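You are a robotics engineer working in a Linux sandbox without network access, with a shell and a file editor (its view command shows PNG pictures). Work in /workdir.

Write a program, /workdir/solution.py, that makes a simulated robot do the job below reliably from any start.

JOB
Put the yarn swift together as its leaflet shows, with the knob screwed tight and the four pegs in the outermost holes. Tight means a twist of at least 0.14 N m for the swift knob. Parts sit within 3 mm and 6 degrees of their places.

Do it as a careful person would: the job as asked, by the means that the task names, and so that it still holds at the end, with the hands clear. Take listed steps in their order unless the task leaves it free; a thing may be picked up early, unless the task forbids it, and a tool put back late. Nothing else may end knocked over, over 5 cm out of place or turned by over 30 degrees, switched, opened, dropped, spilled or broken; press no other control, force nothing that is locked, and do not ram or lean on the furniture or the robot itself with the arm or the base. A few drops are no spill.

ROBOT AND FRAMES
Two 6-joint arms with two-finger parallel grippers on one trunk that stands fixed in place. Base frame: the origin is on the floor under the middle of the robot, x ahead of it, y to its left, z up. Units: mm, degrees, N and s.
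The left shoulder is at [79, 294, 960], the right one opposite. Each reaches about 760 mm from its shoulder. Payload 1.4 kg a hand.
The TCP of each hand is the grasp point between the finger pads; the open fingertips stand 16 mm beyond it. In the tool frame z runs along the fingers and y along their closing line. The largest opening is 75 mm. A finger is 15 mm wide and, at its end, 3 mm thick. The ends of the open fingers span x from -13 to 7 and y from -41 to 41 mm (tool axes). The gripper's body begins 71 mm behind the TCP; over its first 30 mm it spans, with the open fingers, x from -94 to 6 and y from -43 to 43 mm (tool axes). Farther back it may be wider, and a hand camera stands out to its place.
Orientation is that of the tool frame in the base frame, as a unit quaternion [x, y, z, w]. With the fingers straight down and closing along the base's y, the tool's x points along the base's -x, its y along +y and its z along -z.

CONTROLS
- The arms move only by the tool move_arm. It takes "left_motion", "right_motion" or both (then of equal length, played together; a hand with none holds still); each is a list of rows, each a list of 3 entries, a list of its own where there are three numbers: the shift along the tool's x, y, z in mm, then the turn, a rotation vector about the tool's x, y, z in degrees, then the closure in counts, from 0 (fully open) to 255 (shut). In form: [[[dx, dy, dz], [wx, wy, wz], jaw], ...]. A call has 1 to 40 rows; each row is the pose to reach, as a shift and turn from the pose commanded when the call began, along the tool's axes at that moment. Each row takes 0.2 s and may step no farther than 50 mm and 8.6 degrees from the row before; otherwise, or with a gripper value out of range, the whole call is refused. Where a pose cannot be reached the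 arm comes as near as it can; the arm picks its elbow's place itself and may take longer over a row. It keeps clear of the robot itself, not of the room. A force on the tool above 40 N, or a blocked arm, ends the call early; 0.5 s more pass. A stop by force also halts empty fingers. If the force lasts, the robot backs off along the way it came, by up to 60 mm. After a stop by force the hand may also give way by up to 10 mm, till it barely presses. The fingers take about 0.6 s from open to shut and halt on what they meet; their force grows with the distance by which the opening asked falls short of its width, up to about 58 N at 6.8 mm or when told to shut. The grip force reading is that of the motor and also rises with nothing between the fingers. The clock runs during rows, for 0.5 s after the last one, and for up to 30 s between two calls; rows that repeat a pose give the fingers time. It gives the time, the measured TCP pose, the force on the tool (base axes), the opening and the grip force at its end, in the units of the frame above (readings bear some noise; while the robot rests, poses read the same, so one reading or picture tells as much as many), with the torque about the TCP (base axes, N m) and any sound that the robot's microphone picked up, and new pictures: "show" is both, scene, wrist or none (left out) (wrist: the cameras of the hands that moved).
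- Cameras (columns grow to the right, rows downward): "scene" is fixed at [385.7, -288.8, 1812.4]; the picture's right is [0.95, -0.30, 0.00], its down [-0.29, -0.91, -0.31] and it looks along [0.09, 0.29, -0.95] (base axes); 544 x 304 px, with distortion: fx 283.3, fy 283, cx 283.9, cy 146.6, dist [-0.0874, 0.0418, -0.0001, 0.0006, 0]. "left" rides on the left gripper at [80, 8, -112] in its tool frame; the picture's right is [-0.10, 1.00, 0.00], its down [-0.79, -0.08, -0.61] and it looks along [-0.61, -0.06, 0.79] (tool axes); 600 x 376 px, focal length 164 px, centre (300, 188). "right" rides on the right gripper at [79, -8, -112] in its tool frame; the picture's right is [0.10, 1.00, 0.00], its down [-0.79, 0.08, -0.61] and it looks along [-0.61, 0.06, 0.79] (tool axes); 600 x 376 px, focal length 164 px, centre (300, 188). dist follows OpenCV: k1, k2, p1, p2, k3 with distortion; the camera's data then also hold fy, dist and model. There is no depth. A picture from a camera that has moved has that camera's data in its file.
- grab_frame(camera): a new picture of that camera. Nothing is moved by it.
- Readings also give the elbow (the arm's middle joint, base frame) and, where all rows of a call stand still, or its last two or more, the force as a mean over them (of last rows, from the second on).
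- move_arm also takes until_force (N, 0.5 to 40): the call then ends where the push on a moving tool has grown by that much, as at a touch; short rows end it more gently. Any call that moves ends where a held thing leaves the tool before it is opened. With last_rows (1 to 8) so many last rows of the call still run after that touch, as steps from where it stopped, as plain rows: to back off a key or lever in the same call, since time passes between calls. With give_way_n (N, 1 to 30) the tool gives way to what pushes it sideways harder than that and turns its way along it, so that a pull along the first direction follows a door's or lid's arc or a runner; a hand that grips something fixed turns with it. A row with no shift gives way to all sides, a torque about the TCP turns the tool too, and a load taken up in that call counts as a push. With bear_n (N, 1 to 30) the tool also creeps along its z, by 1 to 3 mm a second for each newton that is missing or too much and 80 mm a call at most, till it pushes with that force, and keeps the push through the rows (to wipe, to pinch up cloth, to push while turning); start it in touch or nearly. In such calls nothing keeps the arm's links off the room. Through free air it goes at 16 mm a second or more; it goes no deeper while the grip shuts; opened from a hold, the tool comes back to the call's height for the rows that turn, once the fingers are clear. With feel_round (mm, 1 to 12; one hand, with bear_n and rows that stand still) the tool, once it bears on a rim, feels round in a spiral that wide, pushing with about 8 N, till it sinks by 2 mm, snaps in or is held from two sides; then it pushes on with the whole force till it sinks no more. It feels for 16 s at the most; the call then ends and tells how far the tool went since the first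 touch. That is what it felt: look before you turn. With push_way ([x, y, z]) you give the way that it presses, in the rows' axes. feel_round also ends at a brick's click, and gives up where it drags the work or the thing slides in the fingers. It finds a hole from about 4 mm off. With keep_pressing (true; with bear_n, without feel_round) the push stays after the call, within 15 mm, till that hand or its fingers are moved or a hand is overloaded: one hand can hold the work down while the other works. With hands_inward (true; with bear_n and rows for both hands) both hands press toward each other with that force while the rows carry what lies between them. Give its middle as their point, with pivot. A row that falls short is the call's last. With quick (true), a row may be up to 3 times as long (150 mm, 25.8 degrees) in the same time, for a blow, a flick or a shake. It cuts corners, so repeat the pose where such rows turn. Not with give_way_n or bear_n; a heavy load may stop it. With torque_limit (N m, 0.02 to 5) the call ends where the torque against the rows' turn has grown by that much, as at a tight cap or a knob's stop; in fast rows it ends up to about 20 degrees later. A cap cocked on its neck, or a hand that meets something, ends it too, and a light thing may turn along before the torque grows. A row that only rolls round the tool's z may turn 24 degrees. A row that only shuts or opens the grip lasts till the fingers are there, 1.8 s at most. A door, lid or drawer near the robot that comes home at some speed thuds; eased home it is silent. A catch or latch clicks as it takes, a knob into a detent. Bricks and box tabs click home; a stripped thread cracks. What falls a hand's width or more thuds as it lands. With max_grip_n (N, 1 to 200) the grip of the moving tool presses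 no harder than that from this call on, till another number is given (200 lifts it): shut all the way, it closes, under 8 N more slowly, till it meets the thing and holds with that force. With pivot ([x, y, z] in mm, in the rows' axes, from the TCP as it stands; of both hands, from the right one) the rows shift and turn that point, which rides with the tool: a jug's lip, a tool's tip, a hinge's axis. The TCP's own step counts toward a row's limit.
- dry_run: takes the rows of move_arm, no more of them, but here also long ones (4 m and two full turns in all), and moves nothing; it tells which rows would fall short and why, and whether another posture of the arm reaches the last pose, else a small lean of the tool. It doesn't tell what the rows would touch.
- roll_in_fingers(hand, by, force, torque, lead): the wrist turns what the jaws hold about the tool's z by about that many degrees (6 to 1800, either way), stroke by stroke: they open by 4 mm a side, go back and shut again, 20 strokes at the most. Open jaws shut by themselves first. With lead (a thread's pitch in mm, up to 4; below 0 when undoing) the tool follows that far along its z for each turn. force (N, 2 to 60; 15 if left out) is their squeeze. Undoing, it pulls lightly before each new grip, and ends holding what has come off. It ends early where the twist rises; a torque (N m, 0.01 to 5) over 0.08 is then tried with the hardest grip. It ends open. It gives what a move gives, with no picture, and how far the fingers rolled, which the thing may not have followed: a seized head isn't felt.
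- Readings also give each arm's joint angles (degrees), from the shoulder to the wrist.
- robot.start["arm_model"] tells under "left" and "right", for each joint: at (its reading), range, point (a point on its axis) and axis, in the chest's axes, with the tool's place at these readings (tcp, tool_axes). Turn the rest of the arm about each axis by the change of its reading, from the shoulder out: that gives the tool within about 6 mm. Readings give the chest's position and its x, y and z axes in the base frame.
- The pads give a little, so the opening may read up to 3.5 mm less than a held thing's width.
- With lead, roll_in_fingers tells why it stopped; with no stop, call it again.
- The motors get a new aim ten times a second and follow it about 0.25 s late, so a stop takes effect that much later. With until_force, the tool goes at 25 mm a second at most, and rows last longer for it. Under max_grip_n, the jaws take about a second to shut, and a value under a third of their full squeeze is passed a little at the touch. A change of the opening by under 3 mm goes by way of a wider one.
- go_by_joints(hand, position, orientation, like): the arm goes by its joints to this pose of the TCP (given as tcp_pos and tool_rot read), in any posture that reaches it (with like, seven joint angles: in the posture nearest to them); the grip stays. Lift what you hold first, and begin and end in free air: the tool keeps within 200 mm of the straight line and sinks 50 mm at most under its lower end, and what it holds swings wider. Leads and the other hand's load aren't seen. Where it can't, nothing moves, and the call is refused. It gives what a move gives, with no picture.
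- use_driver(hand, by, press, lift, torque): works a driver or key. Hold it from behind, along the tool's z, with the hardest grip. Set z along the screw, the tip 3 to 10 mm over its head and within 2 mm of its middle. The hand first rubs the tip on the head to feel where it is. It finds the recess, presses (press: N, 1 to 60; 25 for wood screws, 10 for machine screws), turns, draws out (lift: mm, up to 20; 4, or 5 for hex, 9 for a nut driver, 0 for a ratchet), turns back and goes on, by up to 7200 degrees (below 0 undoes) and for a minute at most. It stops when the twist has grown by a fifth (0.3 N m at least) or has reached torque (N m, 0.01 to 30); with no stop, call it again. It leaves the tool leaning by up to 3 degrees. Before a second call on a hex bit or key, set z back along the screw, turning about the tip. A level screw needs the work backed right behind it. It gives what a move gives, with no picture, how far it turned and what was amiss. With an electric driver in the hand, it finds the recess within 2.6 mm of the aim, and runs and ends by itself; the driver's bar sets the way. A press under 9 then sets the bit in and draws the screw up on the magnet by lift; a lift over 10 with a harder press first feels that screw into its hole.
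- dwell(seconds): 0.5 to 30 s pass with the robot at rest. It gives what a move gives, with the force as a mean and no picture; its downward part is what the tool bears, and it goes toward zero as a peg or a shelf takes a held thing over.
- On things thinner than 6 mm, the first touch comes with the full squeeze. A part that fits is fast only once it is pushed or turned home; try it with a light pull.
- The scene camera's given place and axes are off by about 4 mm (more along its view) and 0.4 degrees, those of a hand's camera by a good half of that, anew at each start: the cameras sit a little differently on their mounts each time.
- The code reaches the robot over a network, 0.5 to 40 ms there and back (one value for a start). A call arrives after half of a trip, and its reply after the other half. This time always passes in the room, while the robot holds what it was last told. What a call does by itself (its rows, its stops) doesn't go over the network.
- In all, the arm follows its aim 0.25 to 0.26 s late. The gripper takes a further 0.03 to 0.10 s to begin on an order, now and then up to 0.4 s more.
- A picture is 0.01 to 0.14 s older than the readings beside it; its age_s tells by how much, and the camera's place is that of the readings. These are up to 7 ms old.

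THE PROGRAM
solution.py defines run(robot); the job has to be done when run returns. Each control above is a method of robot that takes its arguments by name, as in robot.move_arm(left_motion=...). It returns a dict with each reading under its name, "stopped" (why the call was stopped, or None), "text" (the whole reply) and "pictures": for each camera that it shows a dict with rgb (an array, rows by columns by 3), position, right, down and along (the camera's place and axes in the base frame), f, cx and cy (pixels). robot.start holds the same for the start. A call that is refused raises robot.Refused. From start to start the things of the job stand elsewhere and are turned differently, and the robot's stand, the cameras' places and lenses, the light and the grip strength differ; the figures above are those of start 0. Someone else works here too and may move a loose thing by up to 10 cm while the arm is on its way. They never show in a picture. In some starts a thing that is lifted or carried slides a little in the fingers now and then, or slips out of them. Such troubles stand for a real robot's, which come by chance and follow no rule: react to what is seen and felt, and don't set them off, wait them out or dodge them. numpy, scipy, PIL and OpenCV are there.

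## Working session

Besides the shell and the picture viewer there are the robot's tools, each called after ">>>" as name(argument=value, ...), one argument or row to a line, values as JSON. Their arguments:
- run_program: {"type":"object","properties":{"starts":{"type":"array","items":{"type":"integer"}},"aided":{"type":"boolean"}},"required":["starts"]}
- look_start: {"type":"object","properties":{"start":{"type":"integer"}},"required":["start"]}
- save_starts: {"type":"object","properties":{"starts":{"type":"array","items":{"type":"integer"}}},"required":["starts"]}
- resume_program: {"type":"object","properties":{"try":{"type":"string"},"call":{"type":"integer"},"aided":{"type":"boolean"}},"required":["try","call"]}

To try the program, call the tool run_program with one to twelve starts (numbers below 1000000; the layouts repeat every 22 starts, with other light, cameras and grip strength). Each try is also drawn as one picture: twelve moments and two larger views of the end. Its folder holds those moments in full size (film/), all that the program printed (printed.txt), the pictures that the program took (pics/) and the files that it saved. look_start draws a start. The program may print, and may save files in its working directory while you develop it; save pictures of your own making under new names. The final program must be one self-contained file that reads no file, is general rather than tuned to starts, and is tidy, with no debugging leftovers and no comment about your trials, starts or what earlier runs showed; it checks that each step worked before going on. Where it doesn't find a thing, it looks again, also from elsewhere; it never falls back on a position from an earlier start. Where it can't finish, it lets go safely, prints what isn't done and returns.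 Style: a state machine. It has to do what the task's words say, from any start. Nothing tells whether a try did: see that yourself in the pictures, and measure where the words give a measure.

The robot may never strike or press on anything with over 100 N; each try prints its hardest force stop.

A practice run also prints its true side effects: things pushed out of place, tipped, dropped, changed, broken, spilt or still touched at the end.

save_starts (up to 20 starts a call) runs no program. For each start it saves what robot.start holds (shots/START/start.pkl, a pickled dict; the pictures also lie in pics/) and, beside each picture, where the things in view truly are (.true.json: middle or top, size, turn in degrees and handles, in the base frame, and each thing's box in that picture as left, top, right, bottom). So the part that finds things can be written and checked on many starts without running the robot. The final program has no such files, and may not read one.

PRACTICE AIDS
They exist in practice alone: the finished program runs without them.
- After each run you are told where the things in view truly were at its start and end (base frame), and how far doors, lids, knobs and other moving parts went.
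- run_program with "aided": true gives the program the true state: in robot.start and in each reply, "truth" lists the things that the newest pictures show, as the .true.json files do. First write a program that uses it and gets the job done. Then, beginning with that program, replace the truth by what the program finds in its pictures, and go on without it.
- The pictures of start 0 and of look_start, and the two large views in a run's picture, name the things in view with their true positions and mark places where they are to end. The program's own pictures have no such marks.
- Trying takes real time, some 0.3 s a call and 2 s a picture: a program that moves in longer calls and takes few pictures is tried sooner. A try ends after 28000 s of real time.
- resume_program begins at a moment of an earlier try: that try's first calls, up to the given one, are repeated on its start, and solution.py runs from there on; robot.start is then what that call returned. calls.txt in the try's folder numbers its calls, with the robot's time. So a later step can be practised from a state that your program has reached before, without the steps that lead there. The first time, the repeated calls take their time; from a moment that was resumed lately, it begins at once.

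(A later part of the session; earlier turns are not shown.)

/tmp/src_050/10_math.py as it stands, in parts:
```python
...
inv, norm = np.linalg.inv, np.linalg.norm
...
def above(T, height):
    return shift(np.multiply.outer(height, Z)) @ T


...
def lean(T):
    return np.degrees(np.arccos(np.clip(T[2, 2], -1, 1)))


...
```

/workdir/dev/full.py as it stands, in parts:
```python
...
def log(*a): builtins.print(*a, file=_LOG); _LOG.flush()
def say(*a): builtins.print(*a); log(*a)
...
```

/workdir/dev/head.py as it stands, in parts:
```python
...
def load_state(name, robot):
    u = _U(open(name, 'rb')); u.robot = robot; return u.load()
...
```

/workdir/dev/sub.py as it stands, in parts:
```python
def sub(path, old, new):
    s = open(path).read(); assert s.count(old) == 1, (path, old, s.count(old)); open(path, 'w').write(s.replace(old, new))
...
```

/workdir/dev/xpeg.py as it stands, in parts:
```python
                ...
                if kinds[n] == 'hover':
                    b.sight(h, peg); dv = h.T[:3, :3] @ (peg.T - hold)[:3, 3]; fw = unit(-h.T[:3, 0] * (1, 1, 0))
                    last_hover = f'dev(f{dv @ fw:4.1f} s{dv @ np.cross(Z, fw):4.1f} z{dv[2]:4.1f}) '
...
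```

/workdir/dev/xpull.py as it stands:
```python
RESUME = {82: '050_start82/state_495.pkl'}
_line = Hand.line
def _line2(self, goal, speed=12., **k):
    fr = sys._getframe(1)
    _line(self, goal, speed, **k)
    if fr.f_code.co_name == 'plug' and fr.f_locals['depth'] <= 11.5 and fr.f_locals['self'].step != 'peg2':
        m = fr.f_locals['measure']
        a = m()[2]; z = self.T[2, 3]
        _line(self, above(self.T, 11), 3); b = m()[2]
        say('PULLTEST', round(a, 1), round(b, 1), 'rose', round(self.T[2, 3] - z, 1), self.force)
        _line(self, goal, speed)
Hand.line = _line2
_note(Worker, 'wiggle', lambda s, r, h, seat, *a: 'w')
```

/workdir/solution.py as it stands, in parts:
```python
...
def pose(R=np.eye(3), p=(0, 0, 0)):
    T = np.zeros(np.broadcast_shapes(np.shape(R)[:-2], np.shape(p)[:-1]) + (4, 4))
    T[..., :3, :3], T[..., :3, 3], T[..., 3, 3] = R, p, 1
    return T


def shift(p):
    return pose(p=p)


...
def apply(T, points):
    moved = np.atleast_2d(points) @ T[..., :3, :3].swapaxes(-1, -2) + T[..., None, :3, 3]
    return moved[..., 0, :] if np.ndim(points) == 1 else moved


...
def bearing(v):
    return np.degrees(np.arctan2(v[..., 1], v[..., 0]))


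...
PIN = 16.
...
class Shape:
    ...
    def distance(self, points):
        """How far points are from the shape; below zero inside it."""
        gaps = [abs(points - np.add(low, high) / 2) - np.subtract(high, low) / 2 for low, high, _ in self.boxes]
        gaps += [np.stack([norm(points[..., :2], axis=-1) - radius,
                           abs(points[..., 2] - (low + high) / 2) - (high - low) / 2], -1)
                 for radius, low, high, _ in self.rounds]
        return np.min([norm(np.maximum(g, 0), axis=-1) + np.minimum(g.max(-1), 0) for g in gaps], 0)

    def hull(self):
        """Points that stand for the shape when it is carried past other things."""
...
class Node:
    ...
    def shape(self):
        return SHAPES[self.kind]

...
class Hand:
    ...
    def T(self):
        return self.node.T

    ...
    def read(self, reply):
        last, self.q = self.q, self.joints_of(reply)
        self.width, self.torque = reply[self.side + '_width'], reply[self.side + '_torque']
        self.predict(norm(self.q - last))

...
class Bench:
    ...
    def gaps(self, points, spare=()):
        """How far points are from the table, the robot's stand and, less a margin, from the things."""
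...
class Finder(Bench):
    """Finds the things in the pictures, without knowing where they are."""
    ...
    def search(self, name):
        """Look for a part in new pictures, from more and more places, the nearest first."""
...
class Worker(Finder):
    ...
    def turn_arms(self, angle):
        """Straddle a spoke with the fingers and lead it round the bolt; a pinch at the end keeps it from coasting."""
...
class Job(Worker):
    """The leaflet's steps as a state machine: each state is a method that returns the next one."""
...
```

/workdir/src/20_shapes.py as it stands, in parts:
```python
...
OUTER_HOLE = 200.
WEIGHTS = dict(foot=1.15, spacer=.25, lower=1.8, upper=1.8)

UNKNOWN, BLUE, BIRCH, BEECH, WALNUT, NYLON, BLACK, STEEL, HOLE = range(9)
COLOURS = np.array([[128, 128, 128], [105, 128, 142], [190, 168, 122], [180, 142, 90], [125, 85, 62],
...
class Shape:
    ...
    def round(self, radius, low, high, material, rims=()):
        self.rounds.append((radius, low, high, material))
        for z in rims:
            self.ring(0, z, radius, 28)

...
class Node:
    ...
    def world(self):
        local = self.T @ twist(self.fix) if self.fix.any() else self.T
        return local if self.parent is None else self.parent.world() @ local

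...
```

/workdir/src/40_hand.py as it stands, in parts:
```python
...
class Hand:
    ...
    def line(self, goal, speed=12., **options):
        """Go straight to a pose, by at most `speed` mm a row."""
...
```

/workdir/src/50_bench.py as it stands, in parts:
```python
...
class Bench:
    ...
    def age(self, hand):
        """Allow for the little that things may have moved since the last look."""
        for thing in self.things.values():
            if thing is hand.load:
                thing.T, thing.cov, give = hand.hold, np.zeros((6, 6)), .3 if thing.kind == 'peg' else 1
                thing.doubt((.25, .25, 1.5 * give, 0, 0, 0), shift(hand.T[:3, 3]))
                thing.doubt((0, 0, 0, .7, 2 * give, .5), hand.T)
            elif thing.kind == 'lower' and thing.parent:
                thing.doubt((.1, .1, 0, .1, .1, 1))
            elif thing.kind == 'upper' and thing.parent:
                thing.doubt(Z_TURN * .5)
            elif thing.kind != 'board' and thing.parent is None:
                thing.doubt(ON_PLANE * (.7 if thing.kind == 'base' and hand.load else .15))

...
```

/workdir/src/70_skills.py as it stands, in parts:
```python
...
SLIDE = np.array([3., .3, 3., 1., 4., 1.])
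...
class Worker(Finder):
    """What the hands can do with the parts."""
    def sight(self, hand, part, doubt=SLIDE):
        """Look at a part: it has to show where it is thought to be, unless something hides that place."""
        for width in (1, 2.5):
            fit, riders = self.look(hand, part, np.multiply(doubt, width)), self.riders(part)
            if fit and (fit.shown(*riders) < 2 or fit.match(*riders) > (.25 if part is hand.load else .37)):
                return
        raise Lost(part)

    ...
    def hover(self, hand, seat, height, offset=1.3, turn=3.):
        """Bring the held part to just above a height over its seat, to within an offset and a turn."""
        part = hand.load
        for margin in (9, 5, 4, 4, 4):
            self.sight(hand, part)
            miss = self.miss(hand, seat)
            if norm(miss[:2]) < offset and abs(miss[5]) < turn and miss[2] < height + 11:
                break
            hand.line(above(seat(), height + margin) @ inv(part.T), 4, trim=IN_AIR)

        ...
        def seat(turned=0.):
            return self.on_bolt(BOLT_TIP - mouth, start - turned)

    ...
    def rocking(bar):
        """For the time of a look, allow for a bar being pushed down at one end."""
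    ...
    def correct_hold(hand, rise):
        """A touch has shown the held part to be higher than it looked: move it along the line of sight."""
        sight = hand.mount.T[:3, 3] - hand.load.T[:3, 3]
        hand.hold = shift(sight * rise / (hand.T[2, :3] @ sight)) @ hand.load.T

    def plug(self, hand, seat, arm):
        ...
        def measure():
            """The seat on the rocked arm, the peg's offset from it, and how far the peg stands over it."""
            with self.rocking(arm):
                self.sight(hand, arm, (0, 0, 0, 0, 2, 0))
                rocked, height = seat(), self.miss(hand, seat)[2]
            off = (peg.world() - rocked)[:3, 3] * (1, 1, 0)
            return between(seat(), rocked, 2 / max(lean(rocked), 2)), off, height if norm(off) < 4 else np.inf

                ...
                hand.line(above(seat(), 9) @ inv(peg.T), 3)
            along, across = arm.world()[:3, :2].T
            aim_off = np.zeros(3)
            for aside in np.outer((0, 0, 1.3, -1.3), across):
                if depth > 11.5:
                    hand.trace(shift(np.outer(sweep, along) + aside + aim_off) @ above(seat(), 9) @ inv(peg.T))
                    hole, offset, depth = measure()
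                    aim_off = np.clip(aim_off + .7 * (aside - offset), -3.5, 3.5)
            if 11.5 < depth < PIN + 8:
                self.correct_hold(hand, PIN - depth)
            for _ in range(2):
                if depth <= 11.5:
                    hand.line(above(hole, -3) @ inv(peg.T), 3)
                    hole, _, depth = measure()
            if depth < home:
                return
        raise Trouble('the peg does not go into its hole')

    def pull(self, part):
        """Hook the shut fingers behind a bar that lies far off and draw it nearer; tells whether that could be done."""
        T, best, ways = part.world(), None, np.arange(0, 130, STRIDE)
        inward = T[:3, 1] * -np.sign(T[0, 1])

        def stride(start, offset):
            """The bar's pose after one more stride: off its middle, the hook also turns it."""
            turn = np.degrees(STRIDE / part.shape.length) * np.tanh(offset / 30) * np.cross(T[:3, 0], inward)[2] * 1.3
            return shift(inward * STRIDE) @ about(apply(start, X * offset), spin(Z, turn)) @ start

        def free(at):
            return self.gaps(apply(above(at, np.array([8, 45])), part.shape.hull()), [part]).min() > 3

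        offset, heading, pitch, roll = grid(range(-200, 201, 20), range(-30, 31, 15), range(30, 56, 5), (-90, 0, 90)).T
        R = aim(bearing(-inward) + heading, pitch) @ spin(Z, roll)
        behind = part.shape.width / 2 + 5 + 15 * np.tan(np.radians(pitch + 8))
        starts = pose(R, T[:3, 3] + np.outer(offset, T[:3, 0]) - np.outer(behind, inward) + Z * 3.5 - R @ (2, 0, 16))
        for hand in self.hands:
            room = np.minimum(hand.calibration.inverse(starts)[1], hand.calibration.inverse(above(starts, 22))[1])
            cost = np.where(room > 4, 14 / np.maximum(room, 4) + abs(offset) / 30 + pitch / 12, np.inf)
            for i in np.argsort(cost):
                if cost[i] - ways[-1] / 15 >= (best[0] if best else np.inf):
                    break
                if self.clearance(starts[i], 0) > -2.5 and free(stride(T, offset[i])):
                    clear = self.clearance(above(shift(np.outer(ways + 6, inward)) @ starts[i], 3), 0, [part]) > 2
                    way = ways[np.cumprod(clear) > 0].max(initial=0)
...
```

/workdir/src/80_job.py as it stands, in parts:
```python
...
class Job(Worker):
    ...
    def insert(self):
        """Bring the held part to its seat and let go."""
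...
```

View /workdir/v/s.png

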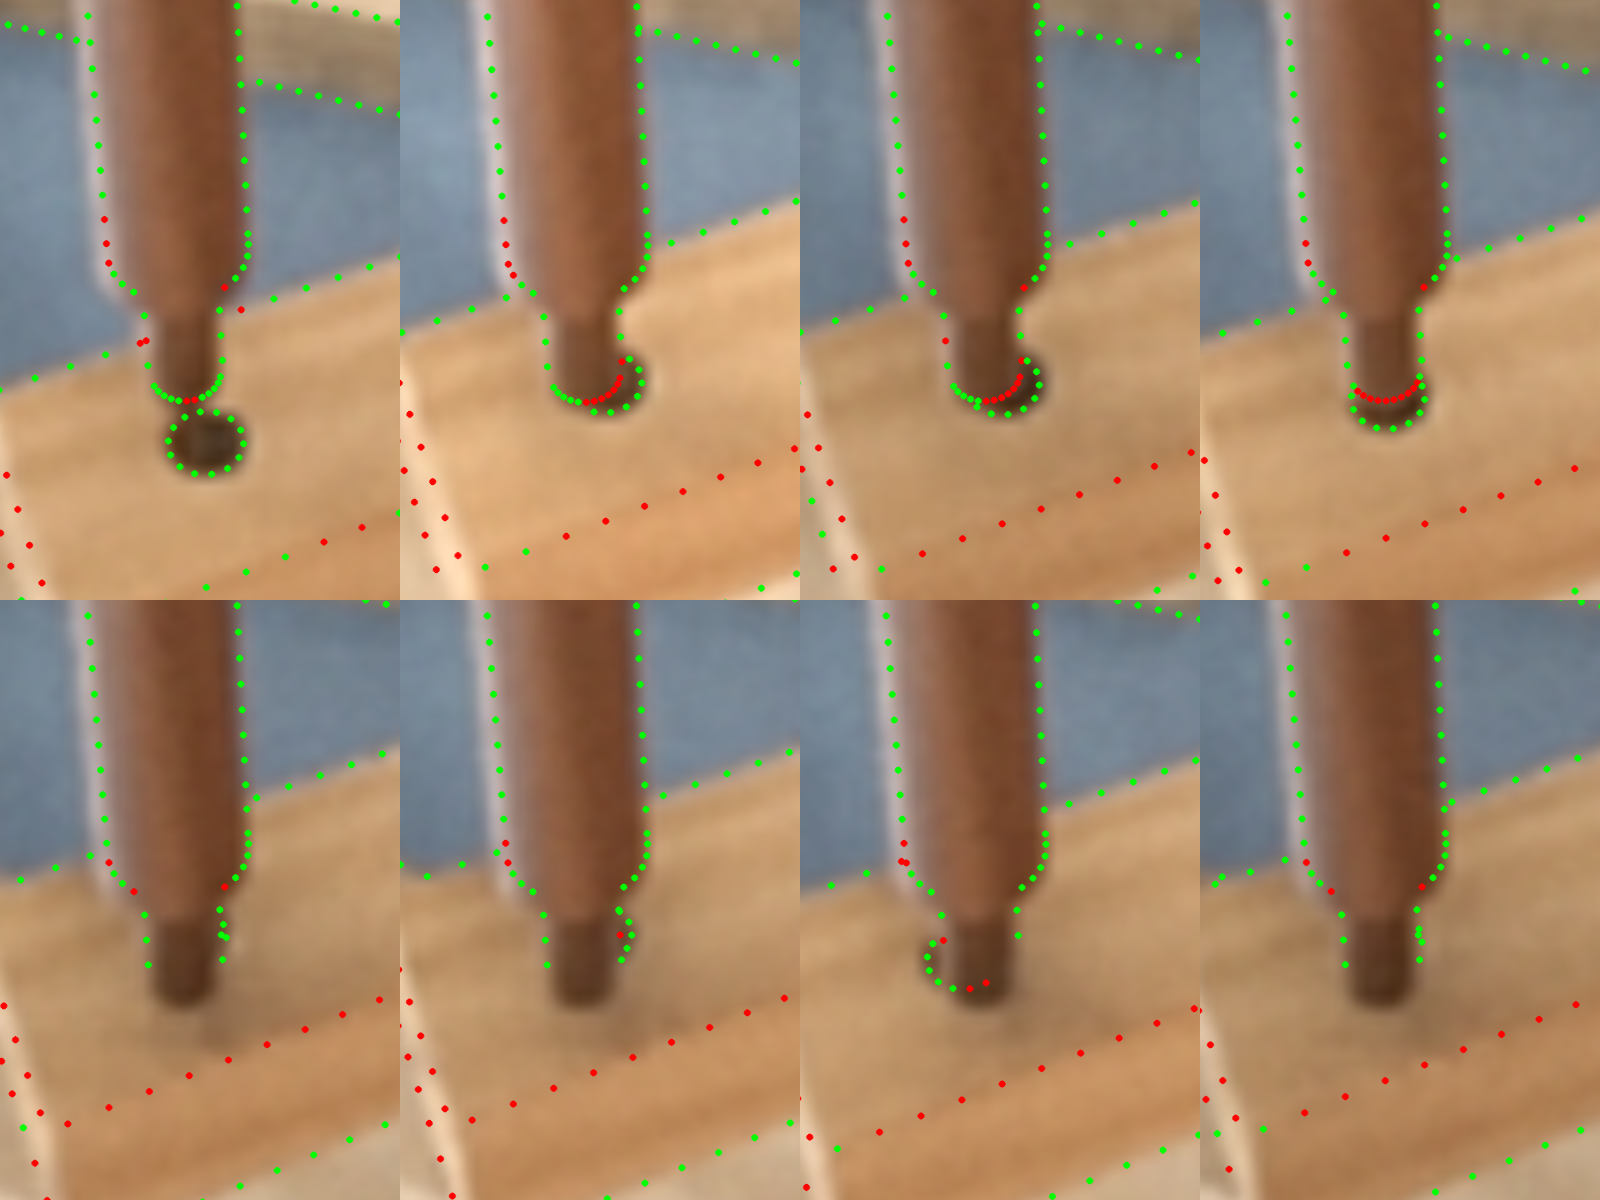

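```bash
cd /workdir; cat > /tmp/e3.py <<'E'
import sys; sys.path.insert(0, 'dev')
from sub import sub, sub_def
S='src/70_skills.py'
sub('src/50_bench.py', "thing.T, thing.cov, give = hand.hold, np.zeros((6, 6)), .3 if thing.kind == 'peg' else 1", "thing.T, thing.cov, give = hand.hold, np.zeros((6, 6)), GIVE_IN_FINGERS.get(thing.kind, 1)")
sub('src/20_shapes.py', "WEIGHTS = dict(foot=1.15, spacer=.25, lower=1.8, upper=1.8)\n", "WEIGHTS = dict(foot=1.15, spacer=.25, lower=1.8, upper=1.8)\nGIVE_IN_FINGERS = dict(peg=.35)\n")
sub(S, '''            self.sight(hand, part)
            miss = self.miss(hand, seat)
            if norm(miss[:2]) < offset''', '''            self.sight(hand, part, SLIDE * GIVE_IN_FINGERS.get(part.kind, 1))
            miss = self.miss(hand, seat)
            if norm(miss[:2]) < offset''')
sub(S, "height if norm(off) < 4 else np.inf", "height if norm(off) < 5 else np.inf")
E
python /tmp/e3.py; sed -i 's/b.sight(h, peg); dv/b.sight(h, peg, SLIDE * .35); dv/' dev/xpeg.py;  dev/mk dev/head.py dev/full.py; python dev/xpeg.py "pass" 050_start82 051_start82 050_start73
```

```text
82 peg1 dev(f-0.3 s 0.4 z-0.0) | 13.8 f 4.8 s-0.9 |  9.0 f 1.7 s 1.1 | -2.2 f 2.6 s 0.8 
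82 peg2 dev(f 0.0 s 0.3 z-0.0) | 14.4 f-4.9 s 1.4 | 14.4 f-5.1 s 2.2 | 13.9 f-2.6 s-0.9 | 14.1 f-4.6 s 1.3 Traceback (most recent call last):
  File "/workdir/dev/xpeg.py", line 21, in <module>
    r = R(); b = load_state(f'{d}/state_{m[1]}.pkl', r); h = b.plan.hand; peg = h.load; hold = h.hold.copy(); o = f'{d[-2:]} {m[2]} '
                 ~~~~~~~~~~^^^^^^^^^^^^^^^^^^^^^^^^^^^^
  File "solution.py", line 2026, in load_state
AttributeError: 'Job' object has no attribute 'state'. Did you mean: 'seat'?
```

```bash
cd /workdir; sed -i '/_note(Worker, .wiggle/d' dev/xpull.py; echo "TRIES = 2" >> dev/xpull.py; dev/mk dev/head.py dev/full.py dev/xpull.py
```

```text
(no output)
```

>>> resume_program(
  try="050_start82",
  call=495,
)

```text
start 82: the program ran to its end; ended at 976 s after 94 calls; force stops 0; side effects: none; picture: runs/052_start82/film.png
truly, at the start (base frame, mm): cross foot middle [422.0, -247.0, 759.0], turned -90.0 degrees; nylon spacer middle [585.0, -221.0, 760.0], turned -85.0 degrees; wooden washer middle [525.0, -123.0, 755.0], turned -11.0 degrees; swift arm middle [587.0, 53.0, 758.0], turned -90.0 degrees; swift arm middle [648.0, -7.0, 758.0], turned -90.0 degrees; skein peg middle [472.0, 353.0, 816.0], turned -90.0 degrees; skein peg middle [472.0, 303.0, 816.0], turned -90.0 degrees; skein peg middle [472.0, 253.0, 816.0], turned -90.0 degrees; skein peg middle [472.0, 203.0, 816.0], turned -90.0 degrees; swift knob middle [623.0, -311.0, 759.0], turned -87.0 degrees
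truly, at the end (base frame, mm): cross foot middle [467.0, 21.0, 759.0], turned -136.0 degrees; nylon spacer middle [467.0, 22.0, 780.0], turned -30.0 degrees; wooden washer middle [467.0, 21.0, 815.0], turned 0.0 degrees; swift arm middle [467.0, 22.0, 800.0], turned -45.0 degrees; swift arm middle [467.0, 22.0, 800.0], turned 45.0 degrees; skein peg middle [608.0, -120.0, 856.0], turned 179.0 degrees; skein peg middle [609.0, 163.0, 856.0], turned -150.0 degrees; skein peg middle [326.0, 164.0, 856.0], turned -80.0 degrees; skein peg middle [325.0, -119.0, 856.0], turned 169.0 degrees; swift knob middle [467.0, 21.0, 832.0], turned -19.0 degrees
PULLTEST -0.6 7.7 rose 8.2 [-0.5  0.  -2.3]
PULLTEST -1.0 5.5 rose 8.9 [-0.5  0.8 -1.5]
PULLTEST -0.2 4.1 rose 5.5 [-0.1  1.1 -0.8]
PULLTEST -0.1 5.6 rose 6.9 [ 1.9 -1.  -1.4]
END [] {'foot': 1, 'spacer': 2, 'lower': 1, 'upper': 1} real 286 cpu 11
```

```bash
cd /workdir; cat runs/052_start82/log.txt | grep -v " pick " | cut -c1-200 | head -90
```

```text
== 495 t835.8 insert peg2
 498 l hover     0.86 [327. 173. 920.] F[ 2. -2. -0.] w13.7 peg 0.74/31 [329.  173.4 895.1] y-90.3 t0.9 miss[ 0.4 -0.6  0.1][ 3.1 -1.7 39.5]
 500 l hover     0.86 [327. 177. 904.] F[-1. -0.  1.] w13.7 peg 0.71/31 [328.8 176.8 879.6] y-90.4 t0.2 miss[ 0. -0. -0.][ 0.1 -0.2 23.5]
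 503 l measure   0.82 [328. 177. 889.] F[-1.  0. -1.] w13.3 lower 0.85/143 [469.3  34.8 800.1] y-44.8 t0.2 miss[-0.4  0.2 -0.5][0.2 1.4 8.4]
 505 l measure   0.82 [326. 175. 878.] F[2. 0. 2.] w13.3 lower 0.87/140 [469.2  34.8 800.1] y-44.5 t0.5 miss[-0.1  0.5 -0.6][ 0.3  1.2 -1.3]
 507 l measure   0.82 [325. 175. 876.] F[ 2. -1. -0.] w13.3 lower 0.86/143 [469.1  34.9 800.1] y-44.1 t1.1 miss[ 0.2  0.7 -0.5][ 0.4  1.4 -1.4]
== 508 t855.7 verify peg2
 509 l verify    0.81 [325. 175. 875.] F[ 1. -0.  0.] w25.5 peg 0.81/55 [328.1 176.3 856.2] y-90.1 t0.1
== 510 t857.9 fetch peg3
 510   planned peg l c 0.3 off   1 z90 pitch 40 roll  0 seat35
== 518 t868.5 insert peg3
 521 l hover     0.91 [612. 175. 923.] F[-2.  0. -0.] w14.1 peg 0.91/38 [613.  174.  896.2] y-150.9 t0.6 miss[-0.1 -0.3  0.2][ 0.8 -0.1 39.3]
 523 l hover     0.90 [611. 173. 909.] F[0. 0. 2.] w14.1 peg 0.91/37 [611.6 172.  882. ] y-151.3 t0.4 miss[ 0.1 -0.1 -0.1][-1.7 -0.2 25.1]
 525 l hover     0.90 [610. 172. 903.] F[-2. -1.  1.] w14.1 peg 0.89/37 [611.3 171.6 876.4] y-151.4 t0.0 miss[ 0.4  0.1 -0.3][-2.5  0.1 19.7]
 527 l hover     0.89 [612. 174. 903.] F[ 0.  0. -0.] w14.1 peg 0.88/37 [612.5 172.9 876. ] y-151.3 t0.3 miss[ 0.2  0.2 -0.2][-1.  -0.2 19.2]
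 530 l measure   0.88 [611. 175. 893.] F[-5.  1. -0.] w14.1 upper 0.82/114 [468.9  34.8 800.4] y44.3 t0.7 miss[ 0.4 -0.3 -0. ][ 0.4 -0.9  9.1]
 532 l measure   0.88 [611. 176. 883.] F[ 1. -0.  2.] w14.1 upper 0.85/113 [468.9  34.7 800.4] y44.5 t0.8 miss[ 0.2  0.2 -0.4][ 0.5 -0.7 -0.6]
 534 l measure   0.89 [611. 177. 892.] F[-0.  0. -2.] w14.1 upper 0.84/112 [468.9  34.9 800.4] y44.8 t0.9 miss[ 0.6  0.5 -0.5][ 0.4 -1.   7.7]
PULLTEST -0.6 7.7 rose 8.2 [-0.5  0.  -2.3]
 536 l measure   0.88 [611. 177. 883.] F[ 2. -0.  0.] w14.1 upper 0.84/112 [468.9  35.1 800.4] y44.6 t0.9 miss[ 0.1  0.3 -0.2][ 0.7 -0.8 -0.6]
 538 l measure   0.86 [610. 177. 881.] F[ 3. -0.  1.] w14.1 upper 0.83/114 [469.2  34.8 800.5] y45.0 t1.1 miss[ 0.2 -0.6 -0.5][ 0.9 -1.2 -1. ]
 540 l measure   0.86 [609. 178. 890.] F[-0.  1. -2.] w14.1 upper 0.83/113 [468.9  34.7 800.5] y45.2 t1.1 miss[ 0.3  0.1 -0.6][ 0.5 -1.3  5.5]
PULLTEST -1.0 5.5 rose 8.9 [-0.5  0.8 -1.5]
 542 l measure   0.87 [610. 177. 883.] F[2. 0. 1.] w14.1 upper 0.85/114 [469.2  34.4 800.5] y44.9 t1.1 miss[-0.1 -0.2 -0.2][ 0.7 -1.  -0.7]
== 543 t900.0 verify peg3
 544 l verify    0.87 [610. 177. 883.] F[-2.  1.  0.] w25.8 peg 0.96/57 [609.8 176.1 857.2] y-150.0 t1.0
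== 545 t902.2 fetch peg4
 545   planned peg l c 3.1 off   1 z89 pitch 60 roll  0 seat15
== 553 t913.4 insert peg4
 557 l hover     0.92 [ 609. -104.  925.] F[ 3. -2.  1.] w14.8 peg 0.82/58 [ 610.6 -107.4  899.1] y-179.7 t1.2 miss[ 0.  -0.4  0.5][ 2.9  0.3 40.5]
 559 l hover     0.89 [ 607. -104.  910.] F[ 0. -1.  1.] w14.8 peg 0.85/57 [ 608.1 -106.5  884.2] y-179.9 t0.9 miss[-0.1 -0.2  0.5][-0.  -0.6 25.9]
 562 l measure   0.91 [ 608. -105.  897.] F[-5.  4. -1.] w14.8 lower 0.87/51 [469.2  35.1 800.1] y-45.5 t0.4 miss[ 0.3 -0.7  0.1][ 1.   0.4 13.2]
 564 l measure   0.91 [ 609. -104.  895.] F[-6.  3. -0.] w14.8 lower 0.88/52 [469.2  35.4 800.1] y-45.5 t0.3 miss[ 0.1 -0.3 -0.1][ 0.7  0.3 11.4]
 566 l measure   0.93 [ 608. -105.  882.] F[0. 0. 2.] w14.8 lower 0.98/47 [469.2  35.2 800.1] y-45.4 t0.0 miss[ 0.3 -0.4 -0.1][ 0.5  0.2 -0.2]
 568 l measure   0.94 [ 609. -104.  888.] F[-0.  1. -1.] w14.8 lower 1.00/51 [469.3  35.5 800.1] y-45.4 t0.3 miss[ 0.2  0.3 -0. ][0.1 0.3 4.1]
PULLTEST -0.2 4.1 rose 5.5 [-0.1  1.1 -0.8]
 570 l measure   0.94 [ 609. -104.  883.] F[ 2. -1.  1.] w14.8 lower 0.98/48 [469.3  35.8 800.1] y-45.4 t0.1 miss[ 0.2 -0.4 -0.1][ 0.8  0.2 -0.2]
 572 l measure   0.95 [ 609. -104.  883.] F[-2.  1.  1.] w14.8 lower 1.00/48 [469.2  35.8 800.1] y-45.4 t0.1 miss[ 0.2 -0.4 -0. ][ 0.6  0.4 -0.1]
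 574 l measure   0.93 [ 608. -105.  889.] F[ 2. -1. -1.] w14.8 lower 0.96/52 [469.1  35.5 800.1] y-45.6 t0.4 miss[0.2 0.2 0.2][0.5 0.4 5.6]
PULLTEST -0.1 5.6 rose 6.9 [ 1.9 -1.  -1.4]
 576 l measure   0.93 [ 609. -105.  884.] F[ 1. -1.  1.] w14.8 lower 0.96/49 [469.2  35.3 800.1] y-45.4 t0.2 miss[ 0.1 -0.1  0. ][0.4 0.3 0.4]
== 577 t950.6 verify peg4
 578 l verify    0.99 [ 608. -104.  882.] F[ 1. -1.  2.] w25.8 peg 1.00/66 [ 609.4 -106.8  856.7] y179.6 t0.2
== 579 t952.7 inspect inspection
 581 l overlook  0.89 [416. 314. 970.] F[2. 0. 0.] w74.9
 583 l overlook  0.89 [434. 214. 947.] F[4. 0. 1.] w74.9
 586 r overlook  0.85 [ 414. -267.  970.] F[-4. -1. -2.] w74.9
 588 r overlook  0.92 [ 435. -165.  946.] F[ 3. -1.  2.] w74.9
== 588 t971.1 withdraw inspection
END [] {'foot': 1, 'spacer': 2, 'lower': 1, 'upper': 1} real 286 cpu 11
```

```bash
cd /workdir; cat > dev/xpull2.py <<'E'
RESUME = {82: '050_start82/state_495.pkl'}
_plug = Worker.plug
def plug(self, hand, seat, arm):
    _plug(self, hand, seat, arm); peg = hand.load
    def m():
        with self.rocking(arm):
            self.sight(hand, arm, (0, 0, 0, 0, 4, 0)); return round(self.miss(hand, seat)[2], 1), round(lean(arm.world()), 1)
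    for push in (12, 19):
        hand.line(above(seat(), -push) @ inv(peg.T), 3); f = hand.force; a = m()
        hand.line(above(seat(), 9) @ inv(peg.T), 3); b = m()
        say('PULLTEST', push, f, a, b, hand.force)
    raise SystemExit
Worker.plug = plug
E
dev/mk dev/head.py dev/full.py dev/xpull2.py; ls /workdir /workdir/v | head -80; grep -il leaflet -r /workdir/*.md /workdir/*.txt 2>/dev/null
```

```text
/workdir:
dev
log.txt
pics
runs
shots
solution.py
src
start0
v

/workdir/v:
leaf1.png
leaf12.png
leaf16.png
ov0.png
ov1.png
s.png
s1.png
```

>>> resume_program(
  try="050_start82",
  call=495,
)

```text
start 82: the program ran to its end; ended at 890 s after 37 calls; force stops 0; side effects: swift peg is still touched; picture: runs/053_start82/film.png
truly, at the start (base frame, mm): cross foot middle [422.0, -247.0, 759.0], turned -90.0 degrees; nylon spacer middle [585.0, -221.0, 760.0], turned -85.0 degrees; wooden washer middle [525.0, -123.0, 755.0], turned -11.0 degrees; swift arm middle [587.0, 53.0, 758.0], turned -90.0 degrees; swift arm middle [648.0, -7.0, 758.0], turned -90.0 degrees; skein peg middle [472.0, 353.0, 816.0], turned -90.0 degrees; skein peg middle [472.0, 303.0, 816.0], turned -90.0 degrees; skein peg middle [472.0, 253.0, 816.0], turned -90.0 degrees; skein peg middle [472.0, 203.0, 816.0], turned -90.0 degrees; swift knob middle [623.0, -311.0, 759.0], turned -87.0 degrees
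truly, at the end (base frame, mm): cross foot middle [467.0, 21.0, 759.0], turned -136.0 degrees; nylon spacer middle [467.0, 21.0, 780.0], turned -29.0 degrees; wooden washer middle [467.0, 21.0, 815.0], turned 6.0 degrees; swift arm middle [467.0, 21.0, 800.0], turned -42.0 degrees; swift arm middle [467.0, 21.0, 800.0], turned 47.0 degrees; skein peg middle [472.0, 353.0, 816.0], turned -90.0 degrees; skein peg middle [472.0, 303.0, 816.0], turned -90.0 degrees; skein peg middle [320.0, 156.0, 865.0], turned -88.0 degrees; skein peg middle [332.0, -126.0, 856.0], turned -179.0 degrees; swift knob middle [467.0, 21.0, 832.0], turned -19.0 degrees; swift base middle [467.0, 21.0, 790.0], turned -46.0 degrees; blue parts board middle [522.0, 23.0, 754.0], turned -90.0 degrees
PULLTEST 12 [-1.   2.3  1.8] (np.float64(-0.5), np.float64(3.2)) (np.float64(9.1), np.float64(0.2)) [ 0.  -0.3 -1.1]
PULLTEST 19 [-0.1  1.6  4.6] (np.float64(-1.9), np.float64(3.7)) (np.float64(8.7), np.float64(0.2)) [ 1.2 -0.4 -1.7]
```

View /workdir/v/leaf1.png

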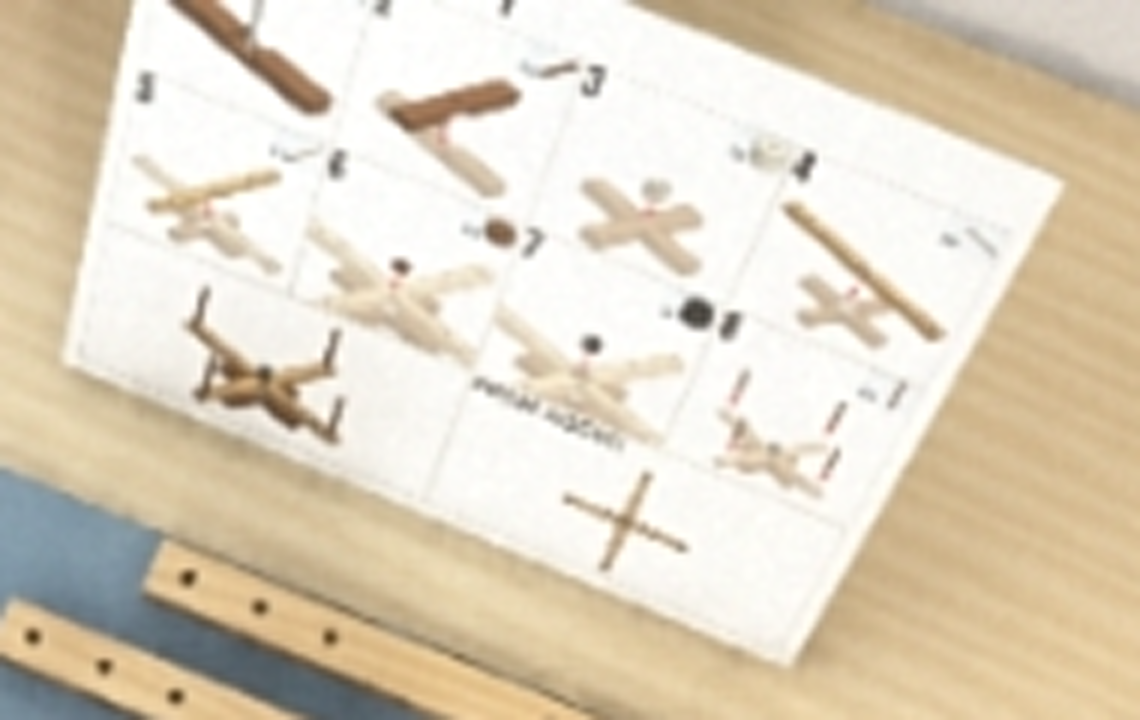

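```bash
cd /workdir; cat > /tmp/e4.py <<'E'
import sys; sys.path.insert(0, 'dev')
from sub import sub, sub_def
S='src/70_skills.py'
sub(S, '''            if 11.5 < depth < PIN + 8:
                self.correct_hold(hand, PIN - depth)
            for _ in range(2):
                if depth <= 11.5:
                    hand.line(above(hole, -3) @ inv(peg.T), 3)
                    hole, _, depth = measure()
            if depth < home:
                return
''', '''            if depth <= 11.5:
                hand.line(above(hole, -3) @ inv(peg.T), 3)
                hole, _, depth = measure()
                if depth < home:
                    return
            elif depth < PIN + 8:
                self.correct_hold(hand, PIN - depth)
''')
sub(S, '''        inward = T[:3, 1] * -np.sign(T[0, 1])
''', '''        inward, hull = T[:3, 1] * -np.sign(T[0, 1]), part.shape.hull()
        behind = [thing for thing in self.things.values() if thing.shape.length == part.shape.length
                  and thing.shape.distance(apply(inv(thing.world()) @ shift(-inward * 10) @ T, hull)).min() < 4]
''')
sub(S, '''            return self.gaps(apply(above(at, np.array([8, 45])), part.shape.hull()), [part]).min() > 3
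''', '''            """Whether the bar is clear at a pose, but for a twin that it lies against already."""
            return self.gaps(apply(above(at, np.array([8, 45])), hull), [part, *behind]).min() > 3
''')
sub(S, '''        behind = part.shape.width / 2 + 5 + 15 * np.tan(np.radians(pitch + 8))
        starts = pose(R, T[:3, 3] + np.outer(offset, T[:3, 0]) - np.outer(behind, inward) + Z * 3.5 - R @ (2, 0, 16))
''', '''        beyond = part.shape.width / 2 + 5 + 15 * np.tan(np.radians(pitch + 8))
        starts = pose(R, T[:3, 3] + np.outer(offset, T[:3, 0]) - np.outer(beyond, inward) + Z * 3.5 - R @ (2, 0, 16))
''')
E
python /tmp/e4.py; dev/mk dev/head.py dev/full.py; for s in 74 77 78; do grep -n -B6 -m1 "no hand can take" runs/050_start$s/log.txt | cut -c1-150; done
cat > /tmp/t1.py <<'E'
import sys, glob, os, re
os.makedirs('/tmp/rp/t', exist_ok=True); os.chdir('/tmp/rp/t')
exec(compile(open('/workdir/solution.py').read(), 'solution.py', 'exec'))
class R: n=0
class Got(Exception): pass
def mr(self, hand):
    l = sys._getframe(1).f_locals; raise Got(hand.side, l.get('offset'), l.get('way'), l['start'][:3,3].round(0), l['best'][0])
Finder.make_room = mr
for s in (74, 77, 78):
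    d = f'/workdir/runs/050_start{s}'
    n = re.search(r'!! (\d+) .*no hand can take', open(d + '/log.txt').read())[1]
    b = load_state(f'{d}/state_{n}.pkl', R())
    for k in ('base', 'lower', 'upper', 'rack', 'washer', 'knob'): W = b.things[k].world(); print(k, W[:3,3].round(0), round(bearing(W[:3,0])), round(lean(W)), end=' | ')
    try: print(b.pull(b.things['lower']))
    except Got as g: print('\n', g)
E
python /tmp/t1.py
```

```text
99- 151 l overlook  0.83 [433. 236. 947.] F[3. 1. 0.] w74.9
100- 152   find lower True [618. 101. 749.] y-90 t0
101-== 152 t252.2 fetch lower
102- 152   planned NONE
103-== 152 t252.2 bring_in_reach lower
104- 152   pull False
105:!! 152 lower/bring_in_reach: no hand can take the lower to its place []
86- 130 l overlook  0.87 [437. 247. 946.] F[ 3. -0.  1.] w74.9
87- 131   find lower True [621. 113. 749.] y-89 t0
88-== 131 t218.6 fetch lower
89- 131   planned NONE
90-== 131 t218.6 bring_in_reach lower
91- 131   pull False
92:!! 131 lower/bring_in_reach: no hand can take the lower to its place []
81- 124 r overlook  0.75 [ 436. -239.  947.] F[3. 1. 2.] w74.6
82- 125   find lower True [623. -46. 749.] y-90 t0
83-== 125 t208.2 fetch lower
84- 125   planned NONE
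85-== 125 t208.2 bring_in_reach lower
86- 125   pull False
87:!! 125 lower/bring_in_reach: no hand can take the lower to its place []
base [476.  62. 749.] -45 0 | lower [618. 101. 749.] -90 0 | upper [649.  36. 749.] -90 0 | rack [474. 321. 749.] -90 0 | washer [ 559. -300.  749.] 0 0 | knob [ 580. -161.  749.] 0 0 | 
 ('left', np.float64(-180.0), np.int64(60), array([644., 283., 766.]), np.float64(4.738292202633627))
base [474.  77. 749.] -45 0 | lower [621. 113. 749.] -89 0 | upper [652.  50. 749.] -89 0 | rack [473. 334. 749.] -89 0 | washer [ 586. -180.  749.] 0 0 | knob [ 645. -236.  749.] 0 0 | 
 ('left', np.float64(-180.0), np.int64(80), array([648., 289., 766.]), np.float64(4.300635897509561))
base [477. -70. 749.] -45 0 | lower [623. -46. 749.] -90 0 | upper [ 652. -101.  749.] -90 0 | rack [477. 186. 749.] -90 0 | washer [ 376. -392.  749.] 0 45 | knob [ 580. -426.  749.] 0 0 | 
 ('left', np.float64(-180.0), np.int64(60), array([649., 138., 766.]), np.float64(4.912759646807352))
```

```bash
cd /workdir; cat > /tmp/t2.py <<'E'
import sys, glob, os, re
os.makedirs('/tmp/rp/t', exist_ok=True); os.chdir('/tmp/rp/t')
exec(compile(open('/workdir/solution.py').read(), 'solution.py', 'exec'))
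class R: n=0
class Got(Exception): pass
def mr(self, hand):
    l = sys._getframe(1).f_locals; H = l['hold']; raise Got(f"{hand.side[0]} sh{l['share']} c{l['best'][0]:.1f} r{norm(H[:2,3]):.0f}")
Finder.make_room = mr
for d in [d for a in sys.argv[1:] for d in sorted(glob.glob('/workdir/runs/' + a))]:
    L = open(d + '/log.txt').read()
    o = d[-2:] + ' '
    for m in re.finditer(r'== (\d+) t\S+ (bring_in_reach|inspect) (\w+)\n((?:[^=].*\n)*)', L):
        t = re.search(r'turn_arms (-?\d+) skew', m[4])
        if not t or not os.path.exists(f'{d}/state_{m[1]}.pkl'): continue
        b = load_state(f'{d}/state_{m[1]}.pkl', R())
        try: b.turn_arms(float(t[1]))
        except Exception as g: o += f'| {m[3]} {t[1]}: {g} '
    print(o, flush=True)
E
export OMP_NUM_THREADS=1 OPENBLAS_NUM_THREADS=1; python /tmp/t2.py 049_start6? > /tmp/a.txt 2>&1 & python /tmp/t2.py 049_start[78]? 050_start7[359] 050_start8[034] > /tmp/b.txt 2>&1; wait; cat /tmp/a.txt /tmp/b.txt
cat > dev/xr.py <<'E'
RESUME = {77: '050_start77/state_131.pkl'}
TRIES = 3
_ch = Job.choose
def choose(self):
    if 'upper' in self.done: raise SystemExit
    return _ch(self)
Job.choose = choose
E
dev/mk dev/head.py dev/full.py dev/xr.py
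```

```text
61 | inspection -26: r sh1 c0.2 r74 
62 | inspection 28: l sh1 c0.4 r74 
63 | inspection -33: r sh1 c0.3 r74 | inspection 6: r sh1 c-0.1 r106 
64 | peg4 14: r sh1 c0.7 r71 | inspection -45: r sh1 c0.7 r71 
65 | inspection -29: l sh1 c0.5 r71 
66 | inspection -32: l sh1 c0.5 r71 
67 | inspection -31: r sh1 c0.1 r76 
68 | peg4 36: r sh1 c1.1 r71 | inspection 22: r sh1 c0.9 r71 
69 | washer -30: r sh1 c-0.8 r144 | inspection -2: r sh1 c-0.2 r106 
70 | inspection -32: r sh1 c0.3 r74 
71 | peg4 37: r sh1 c1.0 r71 | inspection 22: r sh1 c0.7 r71 | inspection 8: r sh1 c0.6 r71 
81 | peg4 36: l sh2 c3.5 r71 | inspection 24: l sh1 c2.8 r71 
73 | inspection -32: l sh1 c0.5 r71 | inspection -23: l sh1 c0.5 r71 
75 | inspection -32: r sh1 c0.4 r74 
79 | inspection -32: l sh1 c0.5 r71 
80 | peg4 60: r sh1 c1.5 r71 
83 | inspection -34: r sh1 c0.2 r74 
84 | inspection 28: l sh1 c0.4 r74 | inspection 24: l sh1 c0.4 r74 | inspection 9: l sh1 c0.4 r74 
```

>>> resume_program(
  try="050_start77",
  call=131,
)

```text
start 77: the program ran to its end; ended at 219 s after 0 calls; force stops 0; side effects: none; picture: runs/054_start77/film.png
truly, at the start (base frame, mm): cross foot middle [448.0, -322.0, 759.0], turned -55.0 degrees; nylon spacer middle [577.0, -289.0, 760.0], turned 125.0 degrees; wooden washer middle [579.0, -187.0, 755.0], turned 44.0 degrees; swift arm middle [587.0, 103.0, 758.0], turned -90.0 degrees; swift arm middle [648.0, 43.0, 758.0], turned -90.0 degrees; skein peg middle [472.0, 403.0, 816.0], turned -90.0 degrees; skein peg middle [472.0, 353.0, 816.0], turned -90.0 degrees; skein peg middle [472.0, 303.0, 816.0], turned -90.0 degrees; skein peg middle [472.0, 253.0, 816.0], turned -90.0 degrees; swift knob middle [637.0,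 -243.0, 759.0], turned -115.0 degrees; swift base middle [472.0, 73.0, 790.0], turned -45.0 degrees; blue parts board middle [522.0, 73.0, 754.0], turned -90.0 degrees
truly, at the end (base frame, mm): cross foot middle [470.0, 71.0, 759.0], turned 44.0 degrees; nylon spacer middle [471.0, 72.0, 780.0], turned 170.0 degrees; wooden washer middle [579.0, -187.0, 755.0], turned 44.0 degrees; swift arm middle [617.0, 106.0, 758.0], turned -90.0 degrees; swift arm middle [648.0, 43.0, 758.0], turned -90.0 degrees; skein peg middle [472.0, 403.0, 816.0], turned -90.0 degrees; skein peg middle [472.0, 353.0, 816.0], turned -90.0 degrees; skein peg middle [472.0, 303.0, 816.0], turned -90.0 degrees; skein peg middle [472.0, 253.0, 816.0], turned -90.0 degrees; swift knob middle [637.0, -243.0, 759.0], turned -115.0 degrees; swift base middle [470.0, 71.0, 790.0], turned -46.0 degrees; blue parts board middle [522.0, 73.0, 754.0], turned -90.0 degrees; yarn swift leaflet middle [851.0, 149.0, 873.0], turned -97.0 degrees
!! 131 lower/bring_in_reach: no hand can take the lower to its place []
Not done: lower, upper, washer, knob, tightening, peg1, peg2, peg3, peg4, inspection; no hand can take the lower to its place.
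END ['lower', 'upper', 'washer', 'knob', 'tightening', 'peg1', 'peg2', 'peg3', 'peg4', 'inspection'] {'foot': 1, 'lower': 10} real 0 cpu 1
```

```bash
cd /workdir; cut -c1-170 runs/054_start77/log.txt | grep -v hover | head -70
```

```text
== 131 t218.9 fetch lower
 131   planned NONE
== 131 t218.9 bring_in_reach lower
!! 131 lower/bring_in_reach: no hand can take the lower to its place []
END ['lower', 'upper', 'washer', 'knob', 'tightening', 'peg1', 'peg2', 'peg3', 'peg4', 'inspection'] {'foot': 1, 'lower': 10} real 0 cpu 1
```

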